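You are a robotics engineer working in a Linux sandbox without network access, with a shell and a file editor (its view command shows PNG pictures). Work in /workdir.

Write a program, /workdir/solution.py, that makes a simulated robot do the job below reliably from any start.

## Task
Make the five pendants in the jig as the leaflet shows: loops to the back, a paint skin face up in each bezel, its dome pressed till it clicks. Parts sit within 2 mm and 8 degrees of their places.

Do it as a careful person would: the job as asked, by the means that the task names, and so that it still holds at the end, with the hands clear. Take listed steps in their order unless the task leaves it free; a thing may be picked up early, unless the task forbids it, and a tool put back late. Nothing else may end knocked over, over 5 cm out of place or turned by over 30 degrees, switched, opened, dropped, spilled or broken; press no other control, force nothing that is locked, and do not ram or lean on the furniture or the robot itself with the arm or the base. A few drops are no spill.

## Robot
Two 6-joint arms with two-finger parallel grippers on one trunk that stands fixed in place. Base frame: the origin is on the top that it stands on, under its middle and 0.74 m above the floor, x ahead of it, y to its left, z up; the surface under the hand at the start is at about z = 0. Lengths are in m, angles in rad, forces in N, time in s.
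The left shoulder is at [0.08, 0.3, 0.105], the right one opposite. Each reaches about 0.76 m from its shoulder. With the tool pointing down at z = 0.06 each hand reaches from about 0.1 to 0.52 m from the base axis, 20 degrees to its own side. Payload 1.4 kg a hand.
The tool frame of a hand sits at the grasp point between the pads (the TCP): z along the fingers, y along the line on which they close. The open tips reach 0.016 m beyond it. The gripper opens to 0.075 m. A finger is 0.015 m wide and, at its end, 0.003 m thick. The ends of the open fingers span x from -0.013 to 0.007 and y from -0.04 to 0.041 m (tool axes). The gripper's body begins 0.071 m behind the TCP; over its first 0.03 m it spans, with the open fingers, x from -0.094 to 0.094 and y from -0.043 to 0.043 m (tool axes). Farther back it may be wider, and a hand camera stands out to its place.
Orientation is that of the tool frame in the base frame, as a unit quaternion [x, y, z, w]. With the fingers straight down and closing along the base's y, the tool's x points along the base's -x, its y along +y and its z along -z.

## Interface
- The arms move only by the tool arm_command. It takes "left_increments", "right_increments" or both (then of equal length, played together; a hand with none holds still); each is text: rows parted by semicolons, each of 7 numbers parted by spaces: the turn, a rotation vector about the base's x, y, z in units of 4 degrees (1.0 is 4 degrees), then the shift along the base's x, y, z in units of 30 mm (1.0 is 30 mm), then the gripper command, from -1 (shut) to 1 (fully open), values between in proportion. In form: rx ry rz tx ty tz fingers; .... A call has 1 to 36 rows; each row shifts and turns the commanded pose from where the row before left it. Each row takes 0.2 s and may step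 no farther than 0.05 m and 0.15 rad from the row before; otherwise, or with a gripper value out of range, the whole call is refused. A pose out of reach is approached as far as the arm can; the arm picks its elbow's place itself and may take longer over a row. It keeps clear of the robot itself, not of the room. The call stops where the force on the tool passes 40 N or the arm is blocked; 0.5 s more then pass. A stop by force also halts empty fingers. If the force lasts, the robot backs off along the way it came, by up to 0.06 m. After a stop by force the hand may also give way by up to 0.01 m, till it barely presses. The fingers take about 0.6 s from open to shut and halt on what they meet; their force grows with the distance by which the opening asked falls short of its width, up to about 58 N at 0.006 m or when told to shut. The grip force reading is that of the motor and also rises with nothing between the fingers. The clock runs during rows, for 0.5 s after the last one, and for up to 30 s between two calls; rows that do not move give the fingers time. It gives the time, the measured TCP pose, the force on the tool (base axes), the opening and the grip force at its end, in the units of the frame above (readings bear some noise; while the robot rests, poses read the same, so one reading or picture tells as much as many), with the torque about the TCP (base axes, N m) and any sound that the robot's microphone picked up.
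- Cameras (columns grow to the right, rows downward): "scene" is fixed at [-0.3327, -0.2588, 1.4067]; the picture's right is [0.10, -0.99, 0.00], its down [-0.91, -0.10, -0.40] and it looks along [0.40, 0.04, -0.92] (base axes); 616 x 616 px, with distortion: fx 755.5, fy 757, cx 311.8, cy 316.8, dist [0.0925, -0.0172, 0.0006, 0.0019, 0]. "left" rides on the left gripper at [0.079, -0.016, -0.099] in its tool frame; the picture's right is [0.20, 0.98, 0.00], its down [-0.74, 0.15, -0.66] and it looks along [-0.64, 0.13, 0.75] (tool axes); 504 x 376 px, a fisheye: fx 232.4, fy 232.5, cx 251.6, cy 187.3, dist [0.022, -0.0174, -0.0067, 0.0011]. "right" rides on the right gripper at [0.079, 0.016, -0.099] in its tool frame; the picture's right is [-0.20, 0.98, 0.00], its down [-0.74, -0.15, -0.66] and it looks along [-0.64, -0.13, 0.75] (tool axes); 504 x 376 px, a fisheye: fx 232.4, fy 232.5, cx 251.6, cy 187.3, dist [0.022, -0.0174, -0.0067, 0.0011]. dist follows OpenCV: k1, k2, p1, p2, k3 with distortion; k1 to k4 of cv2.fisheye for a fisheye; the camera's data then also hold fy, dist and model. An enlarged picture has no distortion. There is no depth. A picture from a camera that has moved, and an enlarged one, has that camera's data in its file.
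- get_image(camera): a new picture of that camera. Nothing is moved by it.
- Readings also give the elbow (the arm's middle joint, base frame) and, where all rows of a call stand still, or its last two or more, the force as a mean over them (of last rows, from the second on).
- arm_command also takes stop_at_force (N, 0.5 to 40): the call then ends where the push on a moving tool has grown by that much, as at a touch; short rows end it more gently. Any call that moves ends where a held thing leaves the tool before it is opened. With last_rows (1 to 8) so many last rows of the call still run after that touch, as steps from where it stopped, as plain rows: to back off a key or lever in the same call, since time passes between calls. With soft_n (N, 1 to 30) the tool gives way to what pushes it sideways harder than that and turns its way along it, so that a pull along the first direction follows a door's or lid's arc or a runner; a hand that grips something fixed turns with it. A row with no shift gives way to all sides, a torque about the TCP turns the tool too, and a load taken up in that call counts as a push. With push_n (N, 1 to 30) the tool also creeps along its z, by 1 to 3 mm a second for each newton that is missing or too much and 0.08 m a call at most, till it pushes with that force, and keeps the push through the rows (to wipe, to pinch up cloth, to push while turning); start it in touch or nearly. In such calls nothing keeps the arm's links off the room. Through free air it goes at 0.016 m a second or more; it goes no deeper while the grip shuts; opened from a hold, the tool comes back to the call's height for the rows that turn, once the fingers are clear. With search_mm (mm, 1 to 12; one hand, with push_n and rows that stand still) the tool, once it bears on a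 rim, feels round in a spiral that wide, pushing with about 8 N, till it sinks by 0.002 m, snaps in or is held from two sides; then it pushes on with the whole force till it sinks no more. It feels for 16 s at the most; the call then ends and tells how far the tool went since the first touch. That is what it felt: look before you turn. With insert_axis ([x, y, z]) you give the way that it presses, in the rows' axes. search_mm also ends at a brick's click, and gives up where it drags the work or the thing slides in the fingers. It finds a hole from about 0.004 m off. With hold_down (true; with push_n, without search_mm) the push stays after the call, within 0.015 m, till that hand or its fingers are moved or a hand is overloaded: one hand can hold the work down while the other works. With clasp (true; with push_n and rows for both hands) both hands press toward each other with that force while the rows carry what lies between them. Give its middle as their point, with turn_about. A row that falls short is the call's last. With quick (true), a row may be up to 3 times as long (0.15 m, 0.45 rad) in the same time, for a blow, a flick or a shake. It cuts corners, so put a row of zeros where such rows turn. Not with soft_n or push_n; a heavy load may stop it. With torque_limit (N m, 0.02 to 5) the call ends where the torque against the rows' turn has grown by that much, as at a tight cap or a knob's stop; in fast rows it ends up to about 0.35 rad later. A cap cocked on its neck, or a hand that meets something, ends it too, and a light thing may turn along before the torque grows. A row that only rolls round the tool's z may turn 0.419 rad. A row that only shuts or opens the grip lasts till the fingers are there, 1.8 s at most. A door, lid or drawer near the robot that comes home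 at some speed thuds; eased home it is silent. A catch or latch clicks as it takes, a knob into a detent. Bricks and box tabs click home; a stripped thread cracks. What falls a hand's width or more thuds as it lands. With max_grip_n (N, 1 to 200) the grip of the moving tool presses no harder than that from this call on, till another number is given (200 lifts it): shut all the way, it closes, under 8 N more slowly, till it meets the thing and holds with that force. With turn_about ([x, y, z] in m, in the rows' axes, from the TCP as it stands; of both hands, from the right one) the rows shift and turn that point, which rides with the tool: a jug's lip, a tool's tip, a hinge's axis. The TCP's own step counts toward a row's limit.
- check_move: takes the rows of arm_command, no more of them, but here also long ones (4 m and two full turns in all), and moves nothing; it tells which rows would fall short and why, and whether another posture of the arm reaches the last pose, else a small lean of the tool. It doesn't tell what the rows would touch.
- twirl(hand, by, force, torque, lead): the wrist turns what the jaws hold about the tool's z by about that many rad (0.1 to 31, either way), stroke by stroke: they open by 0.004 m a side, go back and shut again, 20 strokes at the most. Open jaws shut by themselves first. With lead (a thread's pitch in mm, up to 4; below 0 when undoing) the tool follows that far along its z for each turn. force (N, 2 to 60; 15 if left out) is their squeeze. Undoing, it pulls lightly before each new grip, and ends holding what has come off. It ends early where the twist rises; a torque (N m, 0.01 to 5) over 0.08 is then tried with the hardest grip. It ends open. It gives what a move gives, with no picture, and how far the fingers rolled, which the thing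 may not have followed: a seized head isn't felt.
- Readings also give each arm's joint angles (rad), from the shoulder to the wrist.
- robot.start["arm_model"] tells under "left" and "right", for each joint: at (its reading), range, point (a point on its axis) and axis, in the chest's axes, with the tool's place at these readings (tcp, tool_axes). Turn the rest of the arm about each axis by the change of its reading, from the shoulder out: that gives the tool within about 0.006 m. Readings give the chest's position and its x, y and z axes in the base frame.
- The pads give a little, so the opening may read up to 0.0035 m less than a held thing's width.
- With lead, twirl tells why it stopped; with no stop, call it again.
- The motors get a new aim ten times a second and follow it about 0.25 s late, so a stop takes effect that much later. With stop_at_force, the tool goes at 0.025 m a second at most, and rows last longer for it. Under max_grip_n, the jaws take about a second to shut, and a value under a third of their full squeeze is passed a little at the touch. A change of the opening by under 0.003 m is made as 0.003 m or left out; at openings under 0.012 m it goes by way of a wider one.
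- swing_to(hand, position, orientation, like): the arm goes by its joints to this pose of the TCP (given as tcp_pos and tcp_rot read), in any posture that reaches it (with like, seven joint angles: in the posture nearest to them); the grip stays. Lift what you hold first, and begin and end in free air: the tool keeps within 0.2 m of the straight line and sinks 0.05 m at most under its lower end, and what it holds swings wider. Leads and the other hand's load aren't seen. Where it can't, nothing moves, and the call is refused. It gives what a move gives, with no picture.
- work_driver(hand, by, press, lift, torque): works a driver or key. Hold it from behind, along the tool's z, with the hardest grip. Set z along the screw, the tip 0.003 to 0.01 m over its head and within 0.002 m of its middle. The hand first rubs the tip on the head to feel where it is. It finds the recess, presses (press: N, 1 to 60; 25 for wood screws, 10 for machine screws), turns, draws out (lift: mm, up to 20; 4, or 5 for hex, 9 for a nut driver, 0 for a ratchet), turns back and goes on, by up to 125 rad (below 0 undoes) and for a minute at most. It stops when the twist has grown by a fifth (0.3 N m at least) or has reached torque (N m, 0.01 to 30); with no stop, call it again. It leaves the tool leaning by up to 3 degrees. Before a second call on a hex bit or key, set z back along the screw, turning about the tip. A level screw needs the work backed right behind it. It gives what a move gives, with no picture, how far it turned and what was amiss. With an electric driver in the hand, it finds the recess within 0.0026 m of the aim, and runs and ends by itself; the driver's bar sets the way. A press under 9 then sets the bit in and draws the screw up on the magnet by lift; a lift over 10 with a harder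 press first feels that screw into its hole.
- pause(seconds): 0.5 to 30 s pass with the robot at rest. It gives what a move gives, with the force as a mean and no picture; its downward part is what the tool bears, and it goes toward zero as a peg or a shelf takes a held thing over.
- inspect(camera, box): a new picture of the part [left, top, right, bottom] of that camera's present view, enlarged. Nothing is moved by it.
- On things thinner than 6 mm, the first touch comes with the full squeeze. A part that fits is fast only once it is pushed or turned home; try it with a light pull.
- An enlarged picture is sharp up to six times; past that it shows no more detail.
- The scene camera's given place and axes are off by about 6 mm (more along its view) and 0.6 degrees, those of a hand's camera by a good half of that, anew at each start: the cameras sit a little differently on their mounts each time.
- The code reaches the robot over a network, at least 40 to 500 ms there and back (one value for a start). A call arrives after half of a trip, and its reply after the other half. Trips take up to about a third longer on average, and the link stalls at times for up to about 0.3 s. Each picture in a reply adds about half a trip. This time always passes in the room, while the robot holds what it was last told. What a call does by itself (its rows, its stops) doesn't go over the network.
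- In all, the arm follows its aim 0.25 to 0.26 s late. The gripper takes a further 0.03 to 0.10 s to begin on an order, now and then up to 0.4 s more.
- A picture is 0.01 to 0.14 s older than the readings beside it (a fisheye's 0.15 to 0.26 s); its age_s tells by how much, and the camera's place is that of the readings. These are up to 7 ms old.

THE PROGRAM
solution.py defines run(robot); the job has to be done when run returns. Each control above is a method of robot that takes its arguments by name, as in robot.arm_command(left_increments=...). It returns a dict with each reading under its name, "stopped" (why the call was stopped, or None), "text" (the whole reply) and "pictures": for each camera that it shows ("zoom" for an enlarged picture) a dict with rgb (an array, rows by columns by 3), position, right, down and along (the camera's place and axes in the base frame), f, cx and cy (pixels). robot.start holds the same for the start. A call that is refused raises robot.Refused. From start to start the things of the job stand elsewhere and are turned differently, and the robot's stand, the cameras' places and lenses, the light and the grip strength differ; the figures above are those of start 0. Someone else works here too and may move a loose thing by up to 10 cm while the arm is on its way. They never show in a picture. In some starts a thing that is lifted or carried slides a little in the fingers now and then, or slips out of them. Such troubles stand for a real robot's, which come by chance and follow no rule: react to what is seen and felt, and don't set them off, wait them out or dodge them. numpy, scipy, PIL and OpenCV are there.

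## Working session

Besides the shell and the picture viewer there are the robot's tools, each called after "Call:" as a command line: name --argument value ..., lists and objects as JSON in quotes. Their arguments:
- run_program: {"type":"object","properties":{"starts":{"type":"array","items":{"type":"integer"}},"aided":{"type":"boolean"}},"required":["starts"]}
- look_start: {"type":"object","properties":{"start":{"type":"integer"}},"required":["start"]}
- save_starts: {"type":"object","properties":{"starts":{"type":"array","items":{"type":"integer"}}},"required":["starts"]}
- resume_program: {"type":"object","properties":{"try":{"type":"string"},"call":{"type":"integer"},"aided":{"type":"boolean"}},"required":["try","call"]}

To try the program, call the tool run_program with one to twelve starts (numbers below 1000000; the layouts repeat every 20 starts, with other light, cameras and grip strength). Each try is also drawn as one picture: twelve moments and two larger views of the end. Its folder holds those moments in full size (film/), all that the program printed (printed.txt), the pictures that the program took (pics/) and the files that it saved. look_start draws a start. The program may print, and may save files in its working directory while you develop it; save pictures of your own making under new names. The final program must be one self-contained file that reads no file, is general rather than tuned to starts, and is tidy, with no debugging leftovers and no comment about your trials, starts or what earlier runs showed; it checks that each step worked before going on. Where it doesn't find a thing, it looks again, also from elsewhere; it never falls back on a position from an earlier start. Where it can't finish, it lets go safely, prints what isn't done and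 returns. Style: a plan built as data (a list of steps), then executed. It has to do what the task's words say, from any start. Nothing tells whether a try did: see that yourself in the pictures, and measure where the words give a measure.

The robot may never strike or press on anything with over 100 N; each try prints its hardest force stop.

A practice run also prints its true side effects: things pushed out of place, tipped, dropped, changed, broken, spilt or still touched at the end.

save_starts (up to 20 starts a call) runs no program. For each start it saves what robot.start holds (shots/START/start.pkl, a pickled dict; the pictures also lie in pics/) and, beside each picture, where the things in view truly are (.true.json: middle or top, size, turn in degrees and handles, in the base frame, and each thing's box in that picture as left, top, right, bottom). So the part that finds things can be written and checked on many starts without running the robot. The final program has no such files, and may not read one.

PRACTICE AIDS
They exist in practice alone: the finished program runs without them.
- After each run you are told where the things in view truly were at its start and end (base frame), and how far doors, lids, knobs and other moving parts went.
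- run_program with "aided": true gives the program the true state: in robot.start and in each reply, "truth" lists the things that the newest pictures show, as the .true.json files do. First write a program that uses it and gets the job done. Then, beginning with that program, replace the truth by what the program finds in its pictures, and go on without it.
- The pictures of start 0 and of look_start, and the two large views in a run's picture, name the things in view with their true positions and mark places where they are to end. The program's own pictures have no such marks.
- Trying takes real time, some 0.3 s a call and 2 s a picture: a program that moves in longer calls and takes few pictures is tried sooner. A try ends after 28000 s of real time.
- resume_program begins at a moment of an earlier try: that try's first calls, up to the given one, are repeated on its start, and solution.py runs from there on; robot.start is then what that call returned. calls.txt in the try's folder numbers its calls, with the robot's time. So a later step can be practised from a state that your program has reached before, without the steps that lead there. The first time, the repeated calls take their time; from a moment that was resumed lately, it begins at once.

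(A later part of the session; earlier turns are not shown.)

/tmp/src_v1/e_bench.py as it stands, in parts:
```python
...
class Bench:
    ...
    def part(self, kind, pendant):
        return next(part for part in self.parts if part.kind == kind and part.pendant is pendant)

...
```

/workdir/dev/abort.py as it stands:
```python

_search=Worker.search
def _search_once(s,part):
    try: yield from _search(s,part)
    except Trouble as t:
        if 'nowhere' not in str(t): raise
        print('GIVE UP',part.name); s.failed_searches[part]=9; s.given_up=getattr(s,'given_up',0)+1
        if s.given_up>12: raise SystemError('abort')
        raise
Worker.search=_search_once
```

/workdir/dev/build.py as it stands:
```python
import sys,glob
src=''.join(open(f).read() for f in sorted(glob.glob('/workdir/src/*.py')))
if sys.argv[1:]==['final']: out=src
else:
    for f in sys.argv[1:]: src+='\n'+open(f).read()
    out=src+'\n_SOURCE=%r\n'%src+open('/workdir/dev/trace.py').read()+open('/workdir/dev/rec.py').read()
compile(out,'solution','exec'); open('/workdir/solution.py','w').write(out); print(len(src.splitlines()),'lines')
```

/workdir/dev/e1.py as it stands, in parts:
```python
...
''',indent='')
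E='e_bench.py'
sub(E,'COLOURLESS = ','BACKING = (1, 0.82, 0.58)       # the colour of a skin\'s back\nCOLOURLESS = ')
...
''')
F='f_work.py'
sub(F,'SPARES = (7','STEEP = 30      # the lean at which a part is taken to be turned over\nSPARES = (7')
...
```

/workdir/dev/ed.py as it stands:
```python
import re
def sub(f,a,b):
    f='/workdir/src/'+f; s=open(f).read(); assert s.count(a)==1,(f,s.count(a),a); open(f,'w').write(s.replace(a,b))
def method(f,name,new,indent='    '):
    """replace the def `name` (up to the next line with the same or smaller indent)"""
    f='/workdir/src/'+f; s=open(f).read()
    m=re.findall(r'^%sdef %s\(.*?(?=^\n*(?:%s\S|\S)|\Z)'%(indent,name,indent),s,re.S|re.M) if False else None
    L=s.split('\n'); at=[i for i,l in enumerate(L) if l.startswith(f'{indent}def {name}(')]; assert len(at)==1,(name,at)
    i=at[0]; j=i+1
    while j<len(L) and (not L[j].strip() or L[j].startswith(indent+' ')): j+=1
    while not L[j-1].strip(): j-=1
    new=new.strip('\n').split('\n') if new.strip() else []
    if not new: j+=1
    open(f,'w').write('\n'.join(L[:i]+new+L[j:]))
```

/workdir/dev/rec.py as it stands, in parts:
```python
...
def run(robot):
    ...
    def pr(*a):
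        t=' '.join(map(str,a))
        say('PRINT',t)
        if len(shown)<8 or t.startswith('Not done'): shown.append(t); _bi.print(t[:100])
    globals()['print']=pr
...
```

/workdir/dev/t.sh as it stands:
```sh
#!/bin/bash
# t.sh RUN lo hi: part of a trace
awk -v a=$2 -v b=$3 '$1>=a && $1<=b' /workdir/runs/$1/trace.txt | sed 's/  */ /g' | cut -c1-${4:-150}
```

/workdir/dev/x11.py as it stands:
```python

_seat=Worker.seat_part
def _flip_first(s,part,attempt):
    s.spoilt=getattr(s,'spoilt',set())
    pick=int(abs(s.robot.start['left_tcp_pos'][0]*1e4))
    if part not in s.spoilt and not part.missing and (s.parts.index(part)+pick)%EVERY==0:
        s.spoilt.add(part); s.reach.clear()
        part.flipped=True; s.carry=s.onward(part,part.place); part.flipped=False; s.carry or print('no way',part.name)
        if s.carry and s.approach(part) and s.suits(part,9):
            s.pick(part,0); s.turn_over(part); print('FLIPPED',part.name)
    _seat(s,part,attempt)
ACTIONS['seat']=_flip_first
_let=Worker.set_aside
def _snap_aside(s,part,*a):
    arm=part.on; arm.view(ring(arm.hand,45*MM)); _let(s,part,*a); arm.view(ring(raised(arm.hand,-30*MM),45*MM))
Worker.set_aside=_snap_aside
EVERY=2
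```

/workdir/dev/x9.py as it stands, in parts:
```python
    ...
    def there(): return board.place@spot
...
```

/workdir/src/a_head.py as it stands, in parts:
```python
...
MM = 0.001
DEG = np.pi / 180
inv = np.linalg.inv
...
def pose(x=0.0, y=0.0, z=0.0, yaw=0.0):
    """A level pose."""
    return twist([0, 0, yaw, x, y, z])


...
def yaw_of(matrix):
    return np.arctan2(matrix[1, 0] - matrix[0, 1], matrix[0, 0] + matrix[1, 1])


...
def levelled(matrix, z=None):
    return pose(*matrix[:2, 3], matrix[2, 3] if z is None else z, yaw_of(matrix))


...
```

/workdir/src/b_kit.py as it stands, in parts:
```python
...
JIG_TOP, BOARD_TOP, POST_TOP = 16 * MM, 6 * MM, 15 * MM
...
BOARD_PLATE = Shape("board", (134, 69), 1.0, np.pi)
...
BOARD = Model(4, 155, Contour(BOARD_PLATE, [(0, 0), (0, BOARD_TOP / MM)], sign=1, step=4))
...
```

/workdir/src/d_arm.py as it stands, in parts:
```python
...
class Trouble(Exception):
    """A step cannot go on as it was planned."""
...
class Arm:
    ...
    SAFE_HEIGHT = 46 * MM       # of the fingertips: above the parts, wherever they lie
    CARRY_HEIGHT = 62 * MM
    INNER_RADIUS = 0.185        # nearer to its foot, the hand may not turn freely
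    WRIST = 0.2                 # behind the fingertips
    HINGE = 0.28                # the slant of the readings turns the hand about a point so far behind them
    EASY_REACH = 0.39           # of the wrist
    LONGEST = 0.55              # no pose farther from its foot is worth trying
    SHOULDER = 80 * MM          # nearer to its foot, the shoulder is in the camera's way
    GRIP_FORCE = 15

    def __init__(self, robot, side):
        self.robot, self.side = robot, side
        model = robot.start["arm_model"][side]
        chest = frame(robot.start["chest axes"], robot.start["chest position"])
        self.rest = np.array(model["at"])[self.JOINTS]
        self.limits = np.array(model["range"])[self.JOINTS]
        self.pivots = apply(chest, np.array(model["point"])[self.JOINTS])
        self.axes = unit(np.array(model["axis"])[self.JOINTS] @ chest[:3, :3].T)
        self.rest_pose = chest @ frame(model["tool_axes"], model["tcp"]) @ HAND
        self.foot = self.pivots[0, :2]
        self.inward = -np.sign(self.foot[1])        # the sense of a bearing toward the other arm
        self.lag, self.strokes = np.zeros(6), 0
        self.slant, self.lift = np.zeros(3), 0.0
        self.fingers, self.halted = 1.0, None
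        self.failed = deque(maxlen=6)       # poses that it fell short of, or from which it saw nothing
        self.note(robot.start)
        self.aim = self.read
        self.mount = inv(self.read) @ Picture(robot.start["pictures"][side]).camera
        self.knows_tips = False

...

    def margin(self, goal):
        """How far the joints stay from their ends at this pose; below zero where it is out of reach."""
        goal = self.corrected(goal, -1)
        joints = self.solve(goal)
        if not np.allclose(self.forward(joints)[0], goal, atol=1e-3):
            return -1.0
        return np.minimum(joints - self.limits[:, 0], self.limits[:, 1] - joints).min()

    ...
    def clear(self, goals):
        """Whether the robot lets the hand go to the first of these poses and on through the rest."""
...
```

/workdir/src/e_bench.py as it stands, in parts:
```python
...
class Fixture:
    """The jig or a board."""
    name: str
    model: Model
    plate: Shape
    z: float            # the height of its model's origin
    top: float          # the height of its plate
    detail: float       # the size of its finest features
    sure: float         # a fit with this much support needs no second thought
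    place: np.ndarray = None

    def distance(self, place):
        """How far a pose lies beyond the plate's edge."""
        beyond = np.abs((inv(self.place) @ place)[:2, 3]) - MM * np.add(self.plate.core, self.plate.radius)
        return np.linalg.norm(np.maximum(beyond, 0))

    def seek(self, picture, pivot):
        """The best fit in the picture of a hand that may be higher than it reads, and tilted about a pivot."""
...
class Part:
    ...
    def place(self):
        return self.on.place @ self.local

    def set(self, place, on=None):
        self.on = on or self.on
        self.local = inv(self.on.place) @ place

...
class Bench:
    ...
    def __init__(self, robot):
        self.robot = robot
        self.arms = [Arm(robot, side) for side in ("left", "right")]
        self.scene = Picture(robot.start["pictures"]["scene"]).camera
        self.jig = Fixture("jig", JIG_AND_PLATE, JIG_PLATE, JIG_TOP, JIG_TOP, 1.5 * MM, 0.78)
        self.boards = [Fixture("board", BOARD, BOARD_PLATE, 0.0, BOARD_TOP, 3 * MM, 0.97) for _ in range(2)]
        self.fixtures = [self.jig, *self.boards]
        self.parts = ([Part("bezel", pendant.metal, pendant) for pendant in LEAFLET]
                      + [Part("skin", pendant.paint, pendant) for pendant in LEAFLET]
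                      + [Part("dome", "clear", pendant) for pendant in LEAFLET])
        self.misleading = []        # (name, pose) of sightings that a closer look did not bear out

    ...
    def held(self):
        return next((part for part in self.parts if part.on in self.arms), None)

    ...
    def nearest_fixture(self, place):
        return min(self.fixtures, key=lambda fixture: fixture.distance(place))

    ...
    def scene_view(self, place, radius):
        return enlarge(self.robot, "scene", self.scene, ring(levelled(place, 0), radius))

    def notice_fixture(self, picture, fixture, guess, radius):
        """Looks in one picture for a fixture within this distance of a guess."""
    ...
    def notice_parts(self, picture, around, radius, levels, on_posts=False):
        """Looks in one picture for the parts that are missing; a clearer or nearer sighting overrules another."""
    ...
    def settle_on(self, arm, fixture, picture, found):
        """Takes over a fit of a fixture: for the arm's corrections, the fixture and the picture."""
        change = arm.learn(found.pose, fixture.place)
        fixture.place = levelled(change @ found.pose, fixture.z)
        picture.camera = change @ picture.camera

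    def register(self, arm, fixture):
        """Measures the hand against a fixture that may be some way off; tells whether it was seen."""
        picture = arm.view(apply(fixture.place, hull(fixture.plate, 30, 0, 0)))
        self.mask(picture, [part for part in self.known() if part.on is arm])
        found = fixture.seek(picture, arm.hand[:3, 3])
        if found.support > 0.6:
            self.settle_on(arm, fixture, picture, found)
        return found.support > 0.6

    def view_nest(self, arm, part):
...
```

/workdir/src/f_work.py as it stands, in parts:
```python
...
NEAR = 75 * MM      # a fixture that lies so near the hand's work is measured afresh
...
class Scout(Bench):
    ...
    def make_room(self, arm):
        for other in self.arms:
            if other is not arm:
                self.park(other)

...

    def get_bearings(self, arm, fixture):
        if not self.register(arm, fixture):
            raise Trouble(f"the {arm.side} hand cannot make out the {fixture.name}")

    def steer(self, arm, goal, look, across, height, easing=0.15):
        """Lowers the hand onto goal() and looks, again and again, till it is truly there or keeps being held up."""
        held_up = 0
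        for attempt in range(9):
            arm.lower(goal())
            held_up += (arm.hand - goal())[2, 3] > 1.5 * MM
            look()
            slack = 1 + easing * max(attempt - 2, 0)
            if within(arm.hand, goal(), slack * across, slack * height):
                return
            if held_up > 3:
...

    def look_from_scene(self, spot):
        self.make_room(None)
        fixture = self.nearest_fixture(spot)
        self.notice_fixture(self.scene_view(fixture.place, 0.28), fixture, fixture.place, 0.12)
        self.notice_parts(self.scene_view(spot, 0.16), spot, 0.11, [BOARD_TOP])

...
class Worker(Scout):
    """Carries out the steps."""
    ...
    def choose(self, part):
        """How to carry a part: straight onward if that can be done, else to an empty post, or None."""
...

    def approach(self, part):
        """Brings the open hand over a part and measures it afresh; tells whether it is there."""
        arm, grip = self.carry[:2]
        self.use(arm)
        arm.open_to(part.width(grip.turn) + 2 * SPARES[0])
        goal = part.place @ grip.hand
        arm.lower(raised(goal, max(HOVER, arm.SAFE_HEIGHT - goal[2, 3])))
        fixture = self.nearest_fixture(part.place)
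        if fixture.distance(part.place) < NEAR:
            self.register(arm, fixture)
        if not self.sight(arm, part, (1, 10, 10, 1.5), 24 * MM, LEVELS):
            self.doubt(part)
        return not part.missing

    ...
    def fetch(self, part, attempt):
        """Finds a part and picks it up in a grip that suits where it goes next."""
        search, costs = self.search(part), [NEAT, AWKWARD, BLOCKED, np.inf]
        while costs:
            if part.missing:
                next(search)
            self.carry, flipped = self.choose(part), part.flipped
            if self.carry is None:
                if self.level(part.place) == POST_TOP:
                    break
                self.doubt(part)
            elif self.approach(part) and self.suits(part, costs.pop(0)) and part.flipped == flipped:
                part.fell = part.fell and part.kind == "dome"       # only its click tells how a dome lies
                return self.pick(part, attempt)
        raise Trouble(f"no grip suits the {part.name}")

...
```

```bash
cd /workdir; cat > dev/x15.py <<'EOF'

_approach=Worker.approach
def _moved_approach(s,part):
    robot=s.robot
    if not hasattr(s,'rng'): s.rng=np.random.default_rng(int(abs(robot.start['left_tcp_pos'][0]*1e4+robot.start['right_tcp_pos'][1]*1e7))); s.moved=set()
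    if part.on in s.boards and part not in s.moved and s.rng.random()<0.3:
        s.moved.add(part); b=part.on
        for _ in range(50):
            d,a,t=s.rng.uniform(.03,.1),s.rng.uniform(0,2*np.pi),s.rng.uniform(-15,15)*DEG
            old=b.place; b.place=pose(d*np.cos(a),d*np.sin(a))@old@pose(yaw=t); s.reach.clear(); c=s.choose(part)
            if c and part.place[0,3]<.34: s.carry=c; break
            b.place=old
        print('MOVED',part.name,round(d*1000),round(a*57.3),round(t*57.3))
    return _approach(s,part)
Worker.approach=_moved_approach
EOF
python3 dev/build.py dev/x15.py dev/abort.py; sed -i 's/if len(shown)<8 or/if len(shown)<8 and not t.startswith(("MOVED","FLIPPED","no way")) and "DROPPED" not in t or/' dev/rec.py; python3 dev/build.py dev/x15.py dev/abort.py
```

```text
2011 lines
2011 lines
```

Call:
run_program --starts '[61,62,65,66]'

```text
start 61: the program ran to its end; ended at 2006 s after 887 calls; force stops 0; side effects: none; picture: runs/043_start61/film.png
truly, at the start (base frame, m): round bezel middle [0.193, -0.127, 0.02], turned -61.0 degrees; round paint skin middle [0.242, -0.449, 0.016], turned -124.0 degrees; oval bezel middle [0.118, 0.068, 0.02], turned -75.0 degrees; oval paint skin middle [0.208, 0.028, 0.016], turned -74.0 degrees; round bezel middle [0.262, -0.101, 0.02], turned -65.0 degrees; round paint skin middle [0.183, 0.094, 0.016], turned -69.0 degrees; square bezel middle [0.168, -0.062, 0.02], turned -62.0 degrees; square paint skin middle [0.214, -0.513, 0.016], turned -109.0 degrees; square bezel middle [0.143, 0.002, 0.02], turned -81.0 degrees; square paint skin middle [0.234, -0.037, 0.016], turned -59.0 degrees; round glass dome middle [0.146, -0.483, 0.021], turned -122.0 degrees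; oval glass dome middle [0.185, -0.577, 0.021], turned -118.0 degrees; round glass dome middle [0.089, -0.611, 0.021], turned -114.0 degrees; square glass dome middle [0.174, -0.419, 0.021], turned -110.0 degrees; square glass dome middle [0.118, -0.547, 0.021], turned -106.0 degrees; leaflet middle [0.502, -0.167, 0.133], turned -90.0 degrees
truly, at the end (base frame, m): round bezel middle [0.235, -0.216, 0.021], turned -90.0 degrees; round paint skin middle [0.231, -0.217, 0.019], turned -124.0 degrees; oval bezel middle [0.235, -0.28, 0.021], turned -90.0 degrees; oval paint skin middle [0.231, -0.28, 0.019], turned -89.0 degrees; round bezel middle [0.234, -0.344, 0.021], turned -91.0 degrees; round paint skin middle [0.23, -0.344, 0.019], turned -85.0 degrees; square bezel middle [0.297, -0.246, 0.021], turned -90.0 degrees; square paint skin middle [0.292, -0.246, 0.019], turned -88.0 degrees; square bezel middle [0.297, -0.314, 0.021], turned -89.0 degrees; square paint skin middle [0.292, -0.314, 0.019], turned -88.0 degrees; round glass dome middle [0.23, -0.344, 0.027], turned -123.0 degrees; oval glass dome middle [0.231, -0.28, 0.027], turned -89.0 degrees; round glass dome middle [0.089, -0.48, 0.006], turned 161.0 degrees; square glass dome middle [0.293, -0.314, 0.027], turned -180.0 degrees; square glass dome middle [0.293, -0.246, 0.027], turned -90.0 degrees; leaflet middle [0.502, -0.167, 0.133], turned -90.0 degrees
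To seat the copper oval bezel: the right arm was halted: stopped in row 6 (right hand): the held thi
To seat the green oval skin: the right arm was halted: stopped in row 16 (right hand): the held thin
To seat the clear round dome: the right hand cannot make out the jig.
To seat the clear round dome: the right hand cannot make out the jig.
To seat the clear round dome: the right hand cannot make out the jig.
To seat the gold round bezel: the right hand cannot make out the jig.
To seat the gold round bezel: the right hand cannot make out the jig.
To seat the gold round bezel: the right hand cannot make out the jig.
Not done: seat the gold round bezel.
Not done: seat the silver round bezel.
Not done: seat the silver square bezel.
Not done: seat the gold square bezel.
Not done: seat the copper oval bezel.
Not done: seat the clear round dome.
Not done: press the clear round dome.
Not done: check the gold round bezel.
Not done: check the silver round bezel.
Not done: check the silver square bezel.
Not done: check the gold square bezel.
Not done: check the copper oval bezel.

start 62: the program ran to its end; ended at 966 s after 489 calls; force stops 0; side effects: none; picture: runs/043_start62/film.png
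truly, at the start (base frame, m): round bezel middle [0.167, 0.409, 0.02], turned -63.0 degrees; round paint skin middle [0.234, 0.047, 0.016], turned -112.0 degrees; oval bezel middle [0.098, 0.606, 0.02], turned -77.0 degrees; oval paint skin middle [0.187, 0.564, 0.016], turned -76.0 degrees; round bezel middle [0.237, 0.433, 0.02], turned -67.0 degrees; round paint skin middle [0.164, 0.63, 0.016], turned -71.0 degrees; square bezel middle [0.144, 0.475, 0.02], turned -64.0 degrees; square paint skin middle [0.219, -0.022, 0.016], turned -97.0 degrees; square bezel middle [0.121, 0.54, 0.02], turned -83.0 degrees; square paint skin middle [0.21, 0.498, 0.016], turned -61.0 degrees; round glass dome middle [0.147, -0.006, 0.021], turned -110.0 degrees; oval glass dome middle [0.204, -0.09, 0.021], turned -106.0 degrees; round glass dome middle [0.117, -0.143, 0.021], turned -102.0 degrees; square glass dome middle [0.162, 0.063, 0.021], turned -98.0 degrees; square glass dome middle [0.132, -0.074, 0.021], turned -94.0 degrees; leaflet middle [0.515, 0.315, 0.133], turned -96.0 degrees
truly, at the end (base frame, m): round bezel middle [0.235, 0.284, 0.021], turned -90.0 degrees; round paint skin middle [0.231, 0.284, 0.019], turned -111.0 degrees; oval bezel middle [0.235, 0.22, 0.021], turned -89.0 degrees; oval paint skin middle [0.231, 0.22, 0.019], turned -90.0 degrees; round bezel middle [0.234, 0.156, 0.021], turned -90.0 degrees; round paint skin middle [0.231, 0.156, 0.019], turned -70.0 degrees; square bezel middle [0.297, 0.254, 0.021], turned -90.0 degrees; square paint skin middle [0.292, 0.254, 0.019], turned -90.0 degrees; square bezel middle [0.297, 0.186, 0.021], turned -90.0 degrees; square paint skin middle [0.292, 0.186, 0.019], turned -90.0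 degrees; round glass dome middle [0.23, 0.156, 0.027], turned -110.0 degrees; oval glass dome middle [0.231, 0.22, 0.027], turned -89.0 degrees; round glass dome middle [0.23, 0.284, 0.027], turned -12.0 degrees; square glass dome middle [0.293, 0.254, 0.027], turned -90.0 degrees; square glass dome middle [0.293, 0.186, 0.027], turned -90.0 degrees; leaflet middle [0.515, 0.315, 0.133], turned -96.0 degrees

start 65: the program ran to its end; ended at 2055 s after 1167 calls; force stops 0; side effects: none; picture: runs/043_start65/film.png
truly, at the start (base frame, m): round bezel middle [0.236, -0.011, 0.02], turned -57.0 degrees; round paint skin middle [0.332, -0.378, 0.016], turned -122.0 degrees; oval bezel middle [0.147, 0.178, 0.02], turned -71.0 degrees; oval paint skin middle [0.24, 0.145, 0.016], turned -70.0 degrees; round bezel middle [0.303, 0.02, 0.02], turned -61.0 degrees; round paint skin middle [0.21, 0.208, 0.016], turned -65.0 degrees; square bezel middle [0.206, 0.052, 0.02], turned -58.0 degrees; square paint skin middle [0.306, -0.443, 0.016], turned -107.0 degrees; square bezel middle [0.177, 0.114, 0.02], turned -77.0 degrees; square paint skin middle [0.27, 0.081, 0.016], turned -55.0 degrees; round glass dome middle [0.237, -0.415, 0.021], turned -120.0 degrees; oval glass dome middle [0.28, -0.508, 0.021], turned -116.0 degrees; round glass dome middle [0.185, -0.545, 0.021], turned -112.0 degrees; square glass dome middle [0.263, -0.35, 0.021], turned -108.0 degrees; square glass dome middle [0.211, -0.48, 0.021], turned -104.0 degrees; dome board middle [0.258, -0.461, 0.008], turned -112.0 degrees
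truly, at the end (base frame, m): round bezel middle [0.235, -0.116, 0.021], turned -89.0 degrees; round paint skin middle [0.231, -0.116, 0.019], turned -119.0 degrees; oval bezel middle [0.263, 0.311, 0.005], turned -116.0 degrees; oval paint skin middle [0.24, 0.145, 0.016], turned -70.0 degrees; round bezel middle [0.235, -0.244, 0.021], turned -90.0 degrees; round paint skin middle [0.287, 0.336, 0.006], turned -74.0 degrees; square bezel middle [0.297, -0.146, 0.021], turned -89.0 degrees; square paint skin middle [0.292, -0.146, 0.019], turned -88.0 degrees; square bezel middle [0.297, -0.214, 0.021], turned -90.0 degrees; square paint skin middle [0.292, -0.214, 0.019], turned -90.0 degrees; round glass dome middle [0.237, -0.415, 0.021], turned -120.0 degrees; oval glass dome middle [0.28, -0.508, 0.021], turned -116.0 degrees; round glass dome middle [0.231, -0.116, 0.027], turned -97.0 degrees; square glass dome middle [0.292, -0.146, 0.027], turned -90.0 degrees; square glass dome middle [0.293, -0.214, 0.027], turned -91.0 degrees; dome board middle [0.258, -0.461, 0.008], turned -112.0 degrees
To seat the gold square bezel: the right hand does not settle where it should.
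To seat the copper oval bezel: no grip suits the copper oval bezel.
To seat the copper oval bezel: no grip suits the copper oval bezel.
To seat the copper oval bezel: no grip suits the copper oval bezel.
To seat the copper oval bezel: no grip suits the copper oval bezel.
To seat the copper oval bezel: no grip suits the copper oval bezel.
To seat the copper oval bezel: no grip suits the copper oval bezel.
To seat the copper oval bezel: no grip suits the copper oval bezel.
Not done: seat the copper oval bezel.
Not done: seat the green oval skin.
Not done: seat the blue round skin.
Not done: seat the clear round dome.
Not done: press the clear round dome.
Not done: seat the clear oval dome.
Not done: press the clear oval dome.
Not done: check the silver round bezel.
Not done: check the copper oval bezel.

start 66: the program ran to its end; ended at 1570 s after 835 calls; force stops 0; side effects: none; picture: runs/043_start66/film.png
truly, at the start (base frame, m): round bezel middle [0.138, -0.082, 0.02], turned -82.0 degrees; round paint skin middle [0.295, -0.461, 0.016], turned -120.0 degrees; oval bezel middle [0.139, 0.127, 0.02], turned -96.0 degrees; oval paint skin middle [0.209, 0.057, 0.016], turned -95.0 degrees; round bezel middle [0.212, -0.083, 0.02], turned -86.0 degrees; round paint skin middle [0.209, 0.127, 0.016], turned -90.0 degrees; square bezel middle [0.138, -0.012, 0.02], turned -83.0 degrees; square paint skin middle [0.271, -0.527, 0.016], turned -105.0 degrees; square bezel middle [0.139, 0.056, 0.02], turned -102.0 degrees; square paint skin middle [0.208, -0.013, 0.016], turned -80.0 degrees; round glass dome middle [0.202, -0.502, 0.021], turned -118.0 degrees; oval glass dome middle [0.248, -0.593, 0.021], turned -114.0 degrees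; round glass dome middle [0.154, -0.634, 0.021], turned -110.0 degrees; square glass dome middle [0.225, -0.436, 0.021], turned -106.0 degrees; square glass dome middle [0.178, -0.568, 0.021], turned -102.0 degrees; leaflet middle [0.501, -0.333, 0.133], turned -85.0 degrees
truly, at the end (base frame, m): round bezel middle [0.234, -0.216, 0.021], turned -90.0 degrees; round paint skin middle [0.231, -0.216, 0.019], turned -117.0 degrees; oval bezel middle [0.235, -0.28, 0.021], turned -91.0 degrees; oval paint skin middle [0.23, -0.28, 0.019], turned -92.0 degrees; round bezel middle [0.235, -0.344, 0.021], turned -87.0 degrees; round paint skin middle [0.231, -0.344, 0.019], turned 170.0 degrees; square bezel middle [0.297, -0.246, 0.021], turned -89.0 degrees; square paint skin middle [0.293, -0.247, 0.019], turned -89.0 degrees; square bezel middle [0.297, -0.314, 0.021], turned -90.0 degrees; square paint skin middle [0.292, -0.315, 0.019], turned -90.0 degrees; round glass dome middle [0.231, -0.344, 0.027], turned -117.0 degrees; oval glass dome middle [0.231, -0.28, 0.027], turned -90.0 degrees; round glass dome middle [0.23, -0.216, 0.027], turned -95.0 degrees; square glass dome middle [0.293, -0.314, 0.027], turned -90.0 degrees; square glass dome middle [0.293, -0.246, 0.027], turned -89.0 degrees; leaflet middle [0.501, -0.333, 0.133], turned -85.0 degrees
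To seat the silver round bezel: the right arm was halted: stopped in row 13 (right hand): the held t
To seat the gold square bezel: the right arm was halted: out of reach.
To seat the gold square bezel: the right arm was halted: out of reach.
To seat the gold square bezel: the right arm was halted: out of reach.
To seat the copper oval bezel: the right hand does not settle where it should.
To seat the copper oval bezel: the right hand does not settle where it should.
To seat the copper oval bezel: the right hand does not settle where it should.
To seat the copper oval bezel: the right hand does not settle where it should.
```

```bash
cd /workdir/dev; grep -n "MOVED" ../runs/043_start61/trace.txt | cut -c1-70; n=$(grep -m1 "cannot make out the jig" ../runs/043_start61/trace.txt | cut -d' ' -f1); ./t.sh 043_start61 $((n-40)) $((n+8)) 125 | grep -v "within"
```

```text
122:88 PRINT MOVED gold square bezel 35 340 -2
491:364 PRINT MOVED clear square dome 44 125 -3
539:400 PRINT MOVED clear oval dome 48 95 -8
591:439 PRINT MOVED clear round dome 72 225 -14
428 lower r [ 230. -281. 51.9] [ 0.1 0.1 -0.1 | -0.55 -1.22 0.57] lag [ 1 -5 2 22 -1 3]
429 fit JIG 0.99/121 [ 0.1 0.0 0.1 | 0.04 0.56 -0.46] view_nest
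429 fit ov-bezel 0.83/158 [ 0.0 0.0 -0.2 | 0.02 0.10 -0.05] look_at_nest
430 lower r [ 230.6 -281.1 39.9] [ -0.0 -0.1 0.1 | 0.58 -0.49 -0.04] lag [ 1 -5 2 21 -2 5]
431 fit JIG 0.99/115 [ -0.0 0.0 0.1 | -0.80 -0.27 0.14] view_nest
431 fit ov-bezel 0.81/143 [ 0.0 0.0 -0.1 | -0.00 0.00 -0.06] look_at_nest
432 lower r [ 230.3 -280.4 39.9] [ 0.1 0.1 -0.0 | 0.23 1.31 0.70] lag [ 2 -6 4 21 -1 6]
433 fit JIG 0.99/111 [ -0.0 -0.0 -0.1 | 0.74 0.07 -0.23] view_nest
433 fit ov-bezel 0.83/146 [ 0.0 0.0 -0.2 | -0.00 0.01 -0.06] look_at_nest
434 lower r [ 230.4 -281.1 39.9] [ -0.1 -0.1 0.0 | -0.37 0.86 0.08] lag [ 1 -10 7 21 -2 5]
435 fit JIG 1.00/112 [ -0.0 -0.1 -0.0 | 0.01 -0.05 0.17] view_nest
435 fit ov-bezel 0.82/146 [ 0.0 0.0 0.0 | -0.01 0.01 -0.06] look_at_nest
436 play {'stop_at_force': 28} w 0.0 F [1.1, 0.5, 3.1] z 33.6 stopped in row 10 (right hand): the force on the tool changed b
438 choose clear round dome right turn 15 lean 0 spare 7.0 tips 4.0 cost 0.0 spin 345 seat
438 == approach clear round dome
439 choose clear round dome right turn 30 lean 0 spare 7.0 tips 4.0 cost 0.0 spin 330 seat
439 PRINT MOVED clear round dome 72 225 -14
441 lower r [ -1.5 -636.9 46. ] [ 1.3 -0.1 -0.3 | -1.79 7.86 1.48] lag [-10 2 3 7 21 -11]
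442 fit BOARD 0.54/123 x39 [ -6.0 -10.6 10.3 | -13.39 -2.06 23.34] register
443 locate ro-dome False 0.00/0 x54 [ 0.0 0.0 -0.0 | 0.00 -0.00 0.00] sight tilt 0 z 15.0
443 == look_over [ 50. -640.]
445 fit BOARD 1.00/126 x1 [ -0.4 -1.2 26.2 | -67.10 -7.78 0.74] register
446 noticed clear round dome [ 89. -608. 15.] -90 0.79 notice_parts
447 choose clear round dome right turn 0 lean 0 spare 7.0 tips 4.0 cost 0.0 spin 0 seat
447 == approach clear round dome
449 lower r [ 89.3 -607.7 46. ] [ 0.5 -0.1 -0.2 | 1.65 1.08 -0.60] lag [ -6 -6 10 8 25 -10]
450 fit BOARD 1.00/164 x1 [ 0.4 -0.4 -0.2 | 26.21 -5.81 4.97] register
451 locate ro-dome True 0.88/92 x1 [ -1.8 2.1 0.0 | -0.23 1.96 -3.04] sight tilt 3 z 12.0
451 == pick clear round dome 
452 lower r [ 67.5 -619.2 28.8] [ 0.1 0.2 -0.1 | -0.56 0.24 1.03] lag [ -6 -7 13 3 25 -12]
453 locate ro-dome True 0.85/84 x3 [ -4.4 1.7 0.0 | 10.81 2.57 -0.05] sight tilt 7 z 11.4
454 lower r [ 70.3 -630.2 28.2] [ 0.2 0.1 0.3 | -0.48 0.48 -0.57] lag [ -6 -7 13 3 27 -10]
455 locate ro-dome True 0.84/92 x1 [ 0.4 -0.1 -0.0 | -1.32 2.38 3.28] sight tilt 7 z 14.5
456 lower r [ 73.1 -629. 31.3] [ 0.1 -0.0 -0.2 | -0.16 -0.56 -0.32] lag [ -5 -6 12 4 27 -11]
457 locate ro-dome True 0.83/92 x1 [ -0.4 -0.0 0.0 | -0.31 3.32 -3.81] sight tilt 7 z 10.4
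458 lower r [ 76. -628.5 27.2] [ -0.1 0.1 0.1 | -0.67 0.52 0.09] lag [ -7 -6 12 3 26 -11]
459 locate ro-dome True 0.77/92 x2 [ -0.3 -0.1 0.0 | -1.81 0.26 0.14] sight tilt 7 z 10.7
460 lower r [ 76.3 -626.7 14.6] [ -0.1 0.0 0.3 | 0.13 0.10 -0.11] lag [ -7 -6 11 3 25 -10]
461 locate ro-dome True 0.80/92 x2 [ 0.1 -0.1 0.0 | -0.05 -0.99 0.33] sight tilt 7 z 11.1
462 play {'max_grip_n': 15} w 35.3 F [1.2, 0.2, 1.2] z 14.1 
464 locate ro-dome True 0.84/73 x1 [ 2.4 -2.6 -0.0 | 0.51 -1.54 1.10] pick tilt 4 z 33.7
464 == put clear round dome
466 lower r [ 232.8 -217.4 46.8] [ 1.1 -0.6 -0.0 | 5.60 2.67 -3.12] lag [ 10 9 -12 28 4 7]
468 fit JIG_AND_PLATE 0.27/645 x39 [ 6.6 6.4 -12.0 | 6.57 -36.22 -14.55] register
468 PRINT To seat the clear round dome: the right hand cannot make out the jig.
469 == put clear round dome
470 lower r [ 232.8 -217.4 46.8] [ -0.1 0.0 -0.2 | -1.00 0.78 -0.07] lag [ 9 6 -9 28 5 5]
472 fit JIG_AND_PLATE 0.24/643 x39 [ 4.8 0.2 -10.3 | 2.03 -43.03 -12.91] register
472 PRINT To seat the clear round dome: the right hand cannot make out the jig.
473 == put clear round dome
474 lower r [ 232.8 -217.4 46.8] [ -0.1 0.1 0.2 | 0.29 0.66 0.39] lag [10 4 -7 27 5 7]
476 fit JIG_AND_PLATE 0.27/650 x39 [ 3.4 4.8 -11.4 | 5.18 -39.12 -17.79] register
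476 PRINT To seat the clear round dome: the right hand cannot make out the jig.
```

```bash
cd /workdir/dev; for s in 61 62 65 66; do echo == $s; grep -A4 "MOVED" ../runs/043_start$s/trace.txt | grep -E "MOVED|register|locate" | sed 's/  */ /g' | cut -c1-95; done | head -70
```

```text
== 61
88 PRINT MOVED gold square bezel 35 340 -2
91 fit BOARD 1.00/177 x1 [ 0.6 0.9 2.3 | -23.83 -27.17 5.23] register
92 locate sq-bezel True 0.88/243 x1 [ 0.5 0.2 -0.1 | 0.94 2.59 -1.24] sight tilt 1 z 13.8
364 PRINT MOVED clear square dome 44 125 -3
367 fit BOARD 1.00/160 x1 [ -0.1 -1.3 3.8 | 22.80 35.95 3.90] register
368 locate sq-dome True 0.97/60 x2 [ -0.0 0.2 1.0 | -2.60 1.39 -2.39] sight tilt 0 z 12.6
400 PRINT MOVED clear oval dome 48 95 -8
403 fit BOARD 0.99/168 x1 [ -0.5 -1.0 12.1 | 28.99 32.45 2.23] register
404 locate ov-dome True 0.99/71 x1 [ 0.7 0.1 3.4 | -1.62 0.53 -1.46] sight tilt 1 z 13.5
439 PRINT MOVED clear round dome 72 225 -14
442 fit BOARD 0.54/123 x39 [ -6.0 -10.6 10.3 | -13.39 -2.06 23.34] register
443 locate ro-dome False 0.00/0 x54 [ 0.0 0.0 -0.0 | 0.00 -0.00 0.00] sight tilt 0 z 15.0
== 62
383 PRINT MOVED clear square dome 79 334 2
386 fit BOARD 1.00/168 x38 [ -0.2 -1.1 -2.1 | -20.45 -76.34 4.20] register
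387 locate sq-dome True 0.91/100 x1 [ -0.2 -0.9 0.4 | -1.09 0.45 -2.25] sight tilt 1 z 12.7
424 PRINT MOVED clear round dome 65 17 2
427 fit BOARD 1.00/84 x1 [ -0.7 -0.9 -3.6 | 25.27 -57.56 5.21] register
428 locate ro-dome True 0.89/92 x1 [ -0.6 0.1 -0.0 | -0.02 1.60 -1.09] sight tilt 1 z 13.9
== 65
58 PRINT MOVED silver square bezel 43 309 14
61 fit BOARD 0.93/150 x39 [ 0.1 0.7 -14.4 | -42.14 0.40 3.64] register
62 locate sq-bezel True 0.94/263 x1 [ 0.8 0.1 -0.3 | -0.19 1.12 -0.69] sight tilt 1 z 14.3
98 PRINT MOVED gold square bezel 91 125 4
103 fit BOARD 0.53/78 x39 [ 3.3 0.8 -14.4 | 90.00 -2.38 14.43] register
104 locate sq-bezel False 0.00/0 x54 [ 0.0 0.0 -0.0 | 0.00 0.00 0.00] sight tilt 0 z 15.0
464 PRINT MOVED purple square skin 45 128 12
467 fit BOARD 1.00/170 x1 [ 0.5 -1.0 -11.1 | 43.59 -0.61 -1.82] register
468 locate sq-skin True 0.99/78 x1 [ 0.8 -0.0 -0.6 | -0.85 2.91 -1.38] sight tilt 1 z 13.6
519 PRINT MOVED orange square skin 31 225 10
522 fit BOARD 1.00/191 x1 [ -0.7 -1.0 -9.3 | -27.59 16.75 1.03] register
523 locate sq-skin True 0.98/96 x1 [ 0.4 0.3 -0.6 | -0.54 0.26 0.28] sight tilt 0 z 15.3
588 PRINT MOVED blue round skin 65 246 -14
592 fit BOARD 0.81/96 x39 [ 3.6 5.2 21.8 | -41.85 53.92 6.38] register
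593 locate ro-skin True 0.94/107 x3 [ -1.8 -4.1 -0.0 | -6.99 -6.97 -12.70] sight tilt 4 z 2.3
846 PRINT MOVED copper oval bezel 39 23 1
849 fit BOARD 0.71/111 x39 [ 0.7 -0.2 11.9 | 6.22 -15.80 -0.85] register
850 locate ov-bezel True 0.67/245 x54 [ -5.9 0.4 -45.0 | -15.39 -6.52 14.45] sight tilt 3 z 20.
== 66
15 PRINT MOVED silver round bezel 94 284 7
18 fit BOARD 0.61/115 x39 [ -1.8 0.5 -7.0 | -73.83 -15.53 13.33] register
19 locate ro-bezel True 0.90/236 x4 [ 1.3 0.6 -2.0 | -20.18 5.45 -11.96] sight tilt 1 z 3.0
123 PRINT MOVED gold square bezel 85 154 -1
126 fit BOARD 0.95/109 x39 [ -1.7 0.9 -6.0 | 37.87 72.18 6.86] register
127 locate sq-bezel True 0.89/249 x2 [ 1.0 0.7 1.1 | 9.39 5.93 -5.71] sight tilt 1 z 9.3
297 PRINT MOVED copper oval bezel 46 156 -14
300 fit BOARD 1.00/145 x1 [ 0.1 0.0 13.9 | 10.71 48.03 0.70] register
301 locate ov-bezel True 0.95/215 x1 [ 0.1 -0.3 0.4 | -1.07 -0.68 0.44] sight tilt 1 z 13.0
559 PRINT MOVED blue round skin 45 27 7
562 fit BOARD 1.00/151 x1 [ 0.2 0.1 -7.4 | 19.64 -42.79 -0.13] register
563 locate ro-skin True 0.92/95 x1 [ -0.3 -0.6 -0.0 | -1.38 0.73 -0.96] sight tilt 1 z 13.0
742 PRINT MOVED clear oval dome 35 288 11
745 fit BOARD 1.00/110 x1 [ 0.7 0.3 -10.1 | -26.64 -16.31 0.30] register
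746 locate ov-dome True 0.99/96 x1 [ 0.6 -2.1 -0.2 | -3.59 -0.60 -0.82] sight tilt 2 z 14.2
```

```bash
cd /workdir/dev; for m in BOARD JIG_AND_PLATE; do echo $m; grep -h "fit $m .*register" ../runs/04[12]_*/trace.txt | awk '{split($4,a,"/"); print int(a[1]*20)/20}' | sort -n | uniq -c | tr '\n' ';'; echo; done; grep -h "fit BOARD .*register" ../runs/04[12]_*/trace.txt | awk '{split($4,a,"/"); print int(a[2]/20)*20}' | sort -n | uniq -c | tr '\n' ';'; echo; grep "fit BOARD 0.[0-7].*register" ../runs/04[12]_*/trace.txt | sed 's/  */ /g' | cut -c9-110 | head -20; ./t.sh 043_start65 98 150 110 | grep -v "within\|lower" | head -50
```

```text
BOARD
      2 0.85;     20 0.9;    122 0.95;    364 1;
JIG_AND_PLATE
      3 0.75;     81 0.8;    286 0.85;     93 0.9;      1 0.95;
      2 60;     15 80;     50 100;    117 120;    116 140;    146 160;     52 180;     10 200;
98 choose gold square bezel left turn 315 lean 0 spare 7.0 tips 4.5 cost 2.4 spin 0 POST
98 PRINT MOVED gold square bezel 91 125 4
103 fit BOARD 0.53/78 x39 [ 3.3 0.8 -14.4 | 90.00 -2.38 14.43] register
104 locate sq-bezel False 0.00/0 x54 [ 0.0 0.0 -0.0 | 0.00 0.00 0.00] sight tilt 0 z 15.0
104 == look_over [105. 207.]
106 fit BOARD 0.79/122 x39 [ 3.0 -1.7 -19.5 | 10.10 40.31 4.46] register
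107 noticed gold square bezel [182. 114. 6.] -58 0.62 notice_parts
109 choose gold square bezel right turn 330 lean 0 spare 7.0 tips 4.5 cost 2.3 spin 0 POST
109 == approach gold square bezel
112 fit BOARD 0.58/185 x39 [ 8.2 -0.1 -18.5 | 61.80 0.55 -7.28] register
113 locate sq-bezel True 0.91/246 x6 [ 0.6 0.8 -18.8 | 3.28 -7.67 11.64] sight tilt 1 z 17.6
114 choose gold square bezel right turn 0 lean 0 spare 7.0 tips 4.5 cost 0.0 spin 0 seat
114 == approach gold square bezel
116 fit BOARD 0.53/166 x39 [ 2.5 0.7 -18.5 | 50.77 3.26 0.31] register
117 locate sq-bezel True 0.89/246 x1 [ -0.2 -0.1 -0.3 | 0.38 -0.02 0.44] sight tilt 1 z 18.1
118 == pick gold square bezel 
120 locate sq-bezel True 0.90/247 x1 [ 0.0 0.1 0.1 | 0.40 0.42 -0.06] sight tilt 1 z 18.0
122 locate sq-bezel True 0.88/247 x1 [ 0.1 -0.1 -0.1 | -0.11 0.25 -0.68] sight tilt 1 z 17.3
124 locate sq-bezel True 0.88/247 x1 [ 0.1 -0.0 -0.0 | -0.17 0.00 -0.35] sight tilt 1 z 17.0
126 locate sq-bezel True 0.88/247 x1 [ -0.0 0.0 0.0 | 0.03 -0.40 0.03] sight tilt 1 z 17.0
128 locate sq-bezel True 0.91/247 x1 [ 0.0 -0.1 -0.1 | -0.04 0.13 0.10] sight tilt 1 z 17.1
128 PRINT To seat the gold square bezel: the right hand does not settle where it should.
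130 choose gold square bezel right turn 0 lean -6 spare 7.0 tips 4.5 cost 0.6 spin 0 seat
130 == approach gold square bezel
132 fit BOARD 0.53/159 x39 [ -4.1 1.9 -18.4 | 67.81 -9.66 13.59] register
133 locate sq-bezel True 0.89/247 x1 [ -0.2 0.1 0.1 | -0.01 0.62 0.66] sight tilt 1 z 17.8
134 == pick gold square bezel 
136 locate sq-bezel True 0.87/247 x1 [ -0.1 0.0 -0.0 | 0.36 -0.26 -0.11] sight tilt 1 z 17.7
138 locate sq-bezel True 0.89/247 x1 [ 0.0 0.0 -0.0 | -0.16 -0.04 -0.12] sight tilt 1 z 17.5
140 locate sq-bezel True 0.88/247 x1 [ -0.1 0.1 0.1 | -0.19 0.23 0.18] sight tilt 1 z 17.7
142 locate sq-bezel True 0.85/247 x1 [ 0.4 -0.1 -0.2 | 0.13 -0.11 -0.13] sight tilt 1 z 17.6
144 locate sq-bezel True 0.83/247 x1 [ -0.0 -0.0 0.0 | 0.06 0.26 -0.27] sight tilt 1 z 17.3
145 play {'max_grip_n': 15} w 37.7 F [-1.5, -0.8, 0.9] z 20.2 
147 locate sq-bezel True 0.83/200 x1 [ 0.1 0.7 0.2 | 0.03 -0.08 -0.44] pick tilt 1 z 38.6
147 == put gold square bezel
150 fit sq-bezel 0.74/200 [ -0.1 -0.0 0.0 | -0.01 0.00 -0.03] follow
```

```bash
cd /workdir/dev; cat > e.py <<'EOF'
from ed import *
sub('e_bench.py','''    sure: float         # a fit with this much support needs no second thought
''','''    fair: float         # a fit with this much support will do
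    sure: float         # one with this much needs no second thought
''')
sub('e_bench.py','JIG_TOP, JIG_TOP, 1.5 * MM, 0.78)','JIG_TOP, JIG_TOP, 1.5 * MM, 0.6, 0.78)')
sub('e_bench.py','''        self.boards = [Fixture("board", BOARD, BOARD_PLATE, 0.0, BOARD_TOP, 3 * MM, 0.97) for _ in range(2)]''',
'''        self.boards = [Fixture("board", BOARD, BOARD_PLATE, 0.0, BOARD_TOP, 3 * MM, 0.84, 0.97) for _ in range(2)]''')
sub('e_bench.py','''        if found.support > 0.6:
            self.settle_on(arm, fixture, picture, found)
        return found.support > 0.6
''','''        if found.support < fixture.fair:
            return False
        if abs(arm.slant[2] - yaw_of(inv(fixture.place) @ found.pose)) > arm.MOST_SLANT:     # it has been turned
            fixture.place = levelled(found.pose, fixture.z)
        self.settle_on(arm, fixture, picture, found)
        return True
''')
sub('d_arm.py','''    GRIP_FORCE = 15
''','''    MOST_SLANT = 10 * DEG       # that the readings may have
    GRIP_FORCE = 15
''')
sub('d_arm.py','''        self.lag, self.strokes = np.zeros(6), 0
        self.slant, self.lift = np.zeros(3), 0.0
        self.fingers, self.halted = 1.0, None
''','''        self.lag, self.slant, self.lift = np.zeros(6), np.zeros(3), 0.0
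        self.fingers, self.halted, self.strokes = 1.0, None, 0
''')
sub('d_arm.py','''    def margin(self, goal):''','''    def unlearn(self):
        self.lag, self.slant, self.lift = np.zeros(6), np.zeros(3), 0.0

    def margin(self, goal):''')
method('f_work.py','get_bearings','''
    def get_bearings(self, arm, fixture):
        """Measures the hand against a fixture; if it is not to be seen, both are reckoned afresh for the next try."""
        if not self.register(arm, fixture):
            arm.unlearn()
            self.find_again(fixture)
            raise Trouble(f"the {arm.side} hand cannot make out the {fixture.name}")

    def find_again(self, fixture):
        """Looks with the scene camera for a fixture that may have been moved."""
        if not self.held():
            self.make_room(None)
        self.notice_fixture(self.scene_view(fixture.place, 0.28), fixture, fixture.place, 0.12)
''')
method('f_work.py','look_from_scene','''
    def look_from_scene(self, spot):
        self.find_again(self.nearest_fixture(spot))
        self.notice_parts(self.scene_view(spot, 0.16), spot, 0.11, [BOARD_TOP])
''')
sub('f_work.py','''    def approach(self, part):
        """Brings the open hand over a part and measures it afresh; tells whether it is there."""''','''    def approach(self, part, attempt):
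        """Brings the open hand over a part and measures it afresh; tells whether it is there."""''')
sub('f_work.py','''        if fixture.distance(part.place) < NEAR:
            self.register(arm, fixture)
''','''        if fixture.distance(part.place) == 0 and attempt % 2 == 0:
            self.get_bearings(arm, fixture)
        elif fixture.distance(part.place) < NEAR:
            self.register(arm, fixture)
''')
sub('f_work.py','self.approach(part) and','self.approach(part, attempt) and')
EOF
python3 e.py; sed -i 's/def _moved_approach(s,part):/def _moved_approach(s,part,attempt):/; s/return _approach(s,part)/return _approach(s,part,attempt)/' x15.py; sed -i 's/s.approach(part)/s.approach(part,1)/' x11.py; ./t.sh 043_start66 123 200 118 | grep -v "within" | head -44
```

```text
123 choose gold square bezel right turn 0 lean 0 spare 7.0 tips 4.5 cost 0.0 spin 0 seat
123 PRINT MOVED gold square bezel 85 154 -1
125 lower r [49.4 97.1 46. ] [ 0.3 0.2 0.0 | 0.53 -0.03 0.95] lag [-4 14 4 -4 4 -8]
126 fit BOARD 0.95/109 x39 [ -1.7 0.9 -6.0 | 37.87 72.18 6.86] register
127 locate sq-bezel True 0.89/249 x2 [ 1.0 0.7 1.1 | 9.39 5.93 -5.71] sight tilt 1 z 9.3
130 choose gold square bezel right turn 180 lean -12 spare 7.0 tips 7.0 cost 1.7 spin 0 POST
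130 == approach gold square bezel
132 lower r [136.6 68. 46. ] [ -0.2 0.1 0.2 | 0.98 0.95 1.58] lag [ -7 10 15 -13 1 -8]
133 fit BOARD 0.91/131 x39 [ 0.2 -1.7 1.4 | 20.86 7.57 -7.84] register
134 locate sq-bezel True 0.74/247 x2 [ -0.7 0.6 -1.2 | -7.66 -8.53 2.91] sight tilt 1 z 12.1
135 == pick gold square bezel 
136 lower r [137. 57. 25.6] [ 0.2 0.1 -0.0 | -0.68 -0.59 0.08] lag [ -5 10 16 -14 2 -6]
137 locate sq-bezel True 0.65/247 x2 [ 0.2 -0.0 -0.1 | 1.24 -1.05 0.11] sight tilt 1 z 12.2
138 lower r [135.8 55.9 16.7] [ 0.3 -0.0 -0.3 | 0.13 -0.18 0.83] lag [ -3 10 17 -16 5 -6]
139 locate sq-bezel True 0.74/247 x2 [ -0.1 0.0 -0.2 | 0.03 -0.86 -0.06] sight tilt 1 z 12.1
140 lower r [135. 56. 16.6] [ -0.1 -0.1 -0.2 | -0.40 0.77 -0.04] lag [ -5 12 15 -14 4 -10]
141 locate sq-bezel True 0.71/247 x2 [ -0.1 0.1 0.1 | -0.23 -0.15 0.01] sight tilt 1 z 12.2
142 play {'max_grip_n': 15} w 37.7 F [-0.7, -0.2, 1.8] z 15.4 
144 locate sq-bezel True 0.76/201 x3 [ -0.4 -0.0 0.2 | -0.13 -0.53 -0.57] pick tilt 1 z 27.8
144 == put gold square bezel
146 lower r [152.8 -81.6 38.9] [ 0.4 0.3 -0.1 | -0.36 -0.20 -1.28] lag [ 0 5 17 -16 9 -5]
147 fit sq-bezel 0.74/201 [ 0.0 0.0 0.0 | -0.02 -0.01 -0.01] follow
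148 fit BOARD 0.91/142 x39 [ 1.1 0.7 -1.1 | 2.73 -15.75 -2.17] register
149 lower r [134.7 -86.1 24.9] [ -0.2 -0.2 0.3 | -0.08 0.50 0.34] lag [ -2 8 14 -15 8 -5]
150 fit sq-bezel 0.76/201 [ 0.0 -0.0 0.0 | -0.01 -0.00 -0.00] follow
151 fit BOARD 0.96/103 x39 [ 13.4 0.1 -0.0 | -2.44 0.05 17.91] register
152 lower r [131.8 -84. 24.9] [ 0.1 -0.0 -0.2 | 0.29 1.48 0.00] lag [ -5 9 14 -15 9 -9]
153 fit sq-bezel 0.72/201 [ 0.0 0.0 -0.0 | 0.01 -0.01 -0.01] follow
154 fit BOARD 0.94/139 x39 [ 5.9 -0.2 0.2 | -0.29 -9.75 -11.36] register
155 lower r [118.5 -84.9 24.9] [ 0.2 0.1 0.3 | -0.34 0.42 0.03] lag [ -4 10 14 -15 11 -6]
156 fit sq-bezel 0.73/201 [ 0.0 0.0 -0.0 | 0.01 -0.01 -0.01] follow
157 fit BOARD 0.92/129 x39 [ 10.4 -0.9 0.2 | -0.38 -3.86 -7.74] register
158 play {} w 37.7 F [1.6, -2.0, -1.7] z 58.1 right hand out of reach, approached as far as the arm can: row 4 (row 4:
158 PRINT To seat the gold square bezel: the right arm was halted: out of reach.
159 == put gold square bezel
160 play {} w 37.7 F [1.0, -0.5, -1.3] z 66.8 right hand out of reach, approached as far as the arm can: row 3 (row 3:
160 PRINT To seat the gold square bezel: the right arm was halted: out of reach.
161 == put gold square bezel
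162 play {} w 37.7 F [0.7, -0.5, 0.3] z 67.0 right hand out of reach, approached as far as the arm can: row 3 (row 3: 
162 PRINT To seat the gold square bezel: the right arm was halted: out of reach.
163 == set_aside gold square bezel
165 lower r [ 282.2 -113.6 17.6] [ -0.2 -0.7 -0.5 | -1.73 3.15 0.34] lag [-10 -9 40 -33 1 -26]
166 lower r [ 282.2 -113.6 8.6] [ -0.1 -0.2 0.1 | 0.03 -0.99 -0.97] lag [-11 -8 38 -33 0 -27]
167 play {'max_grip_n': 15} w 49.7 F [-0.4, -0.1, -0.2] z 7.4 
```

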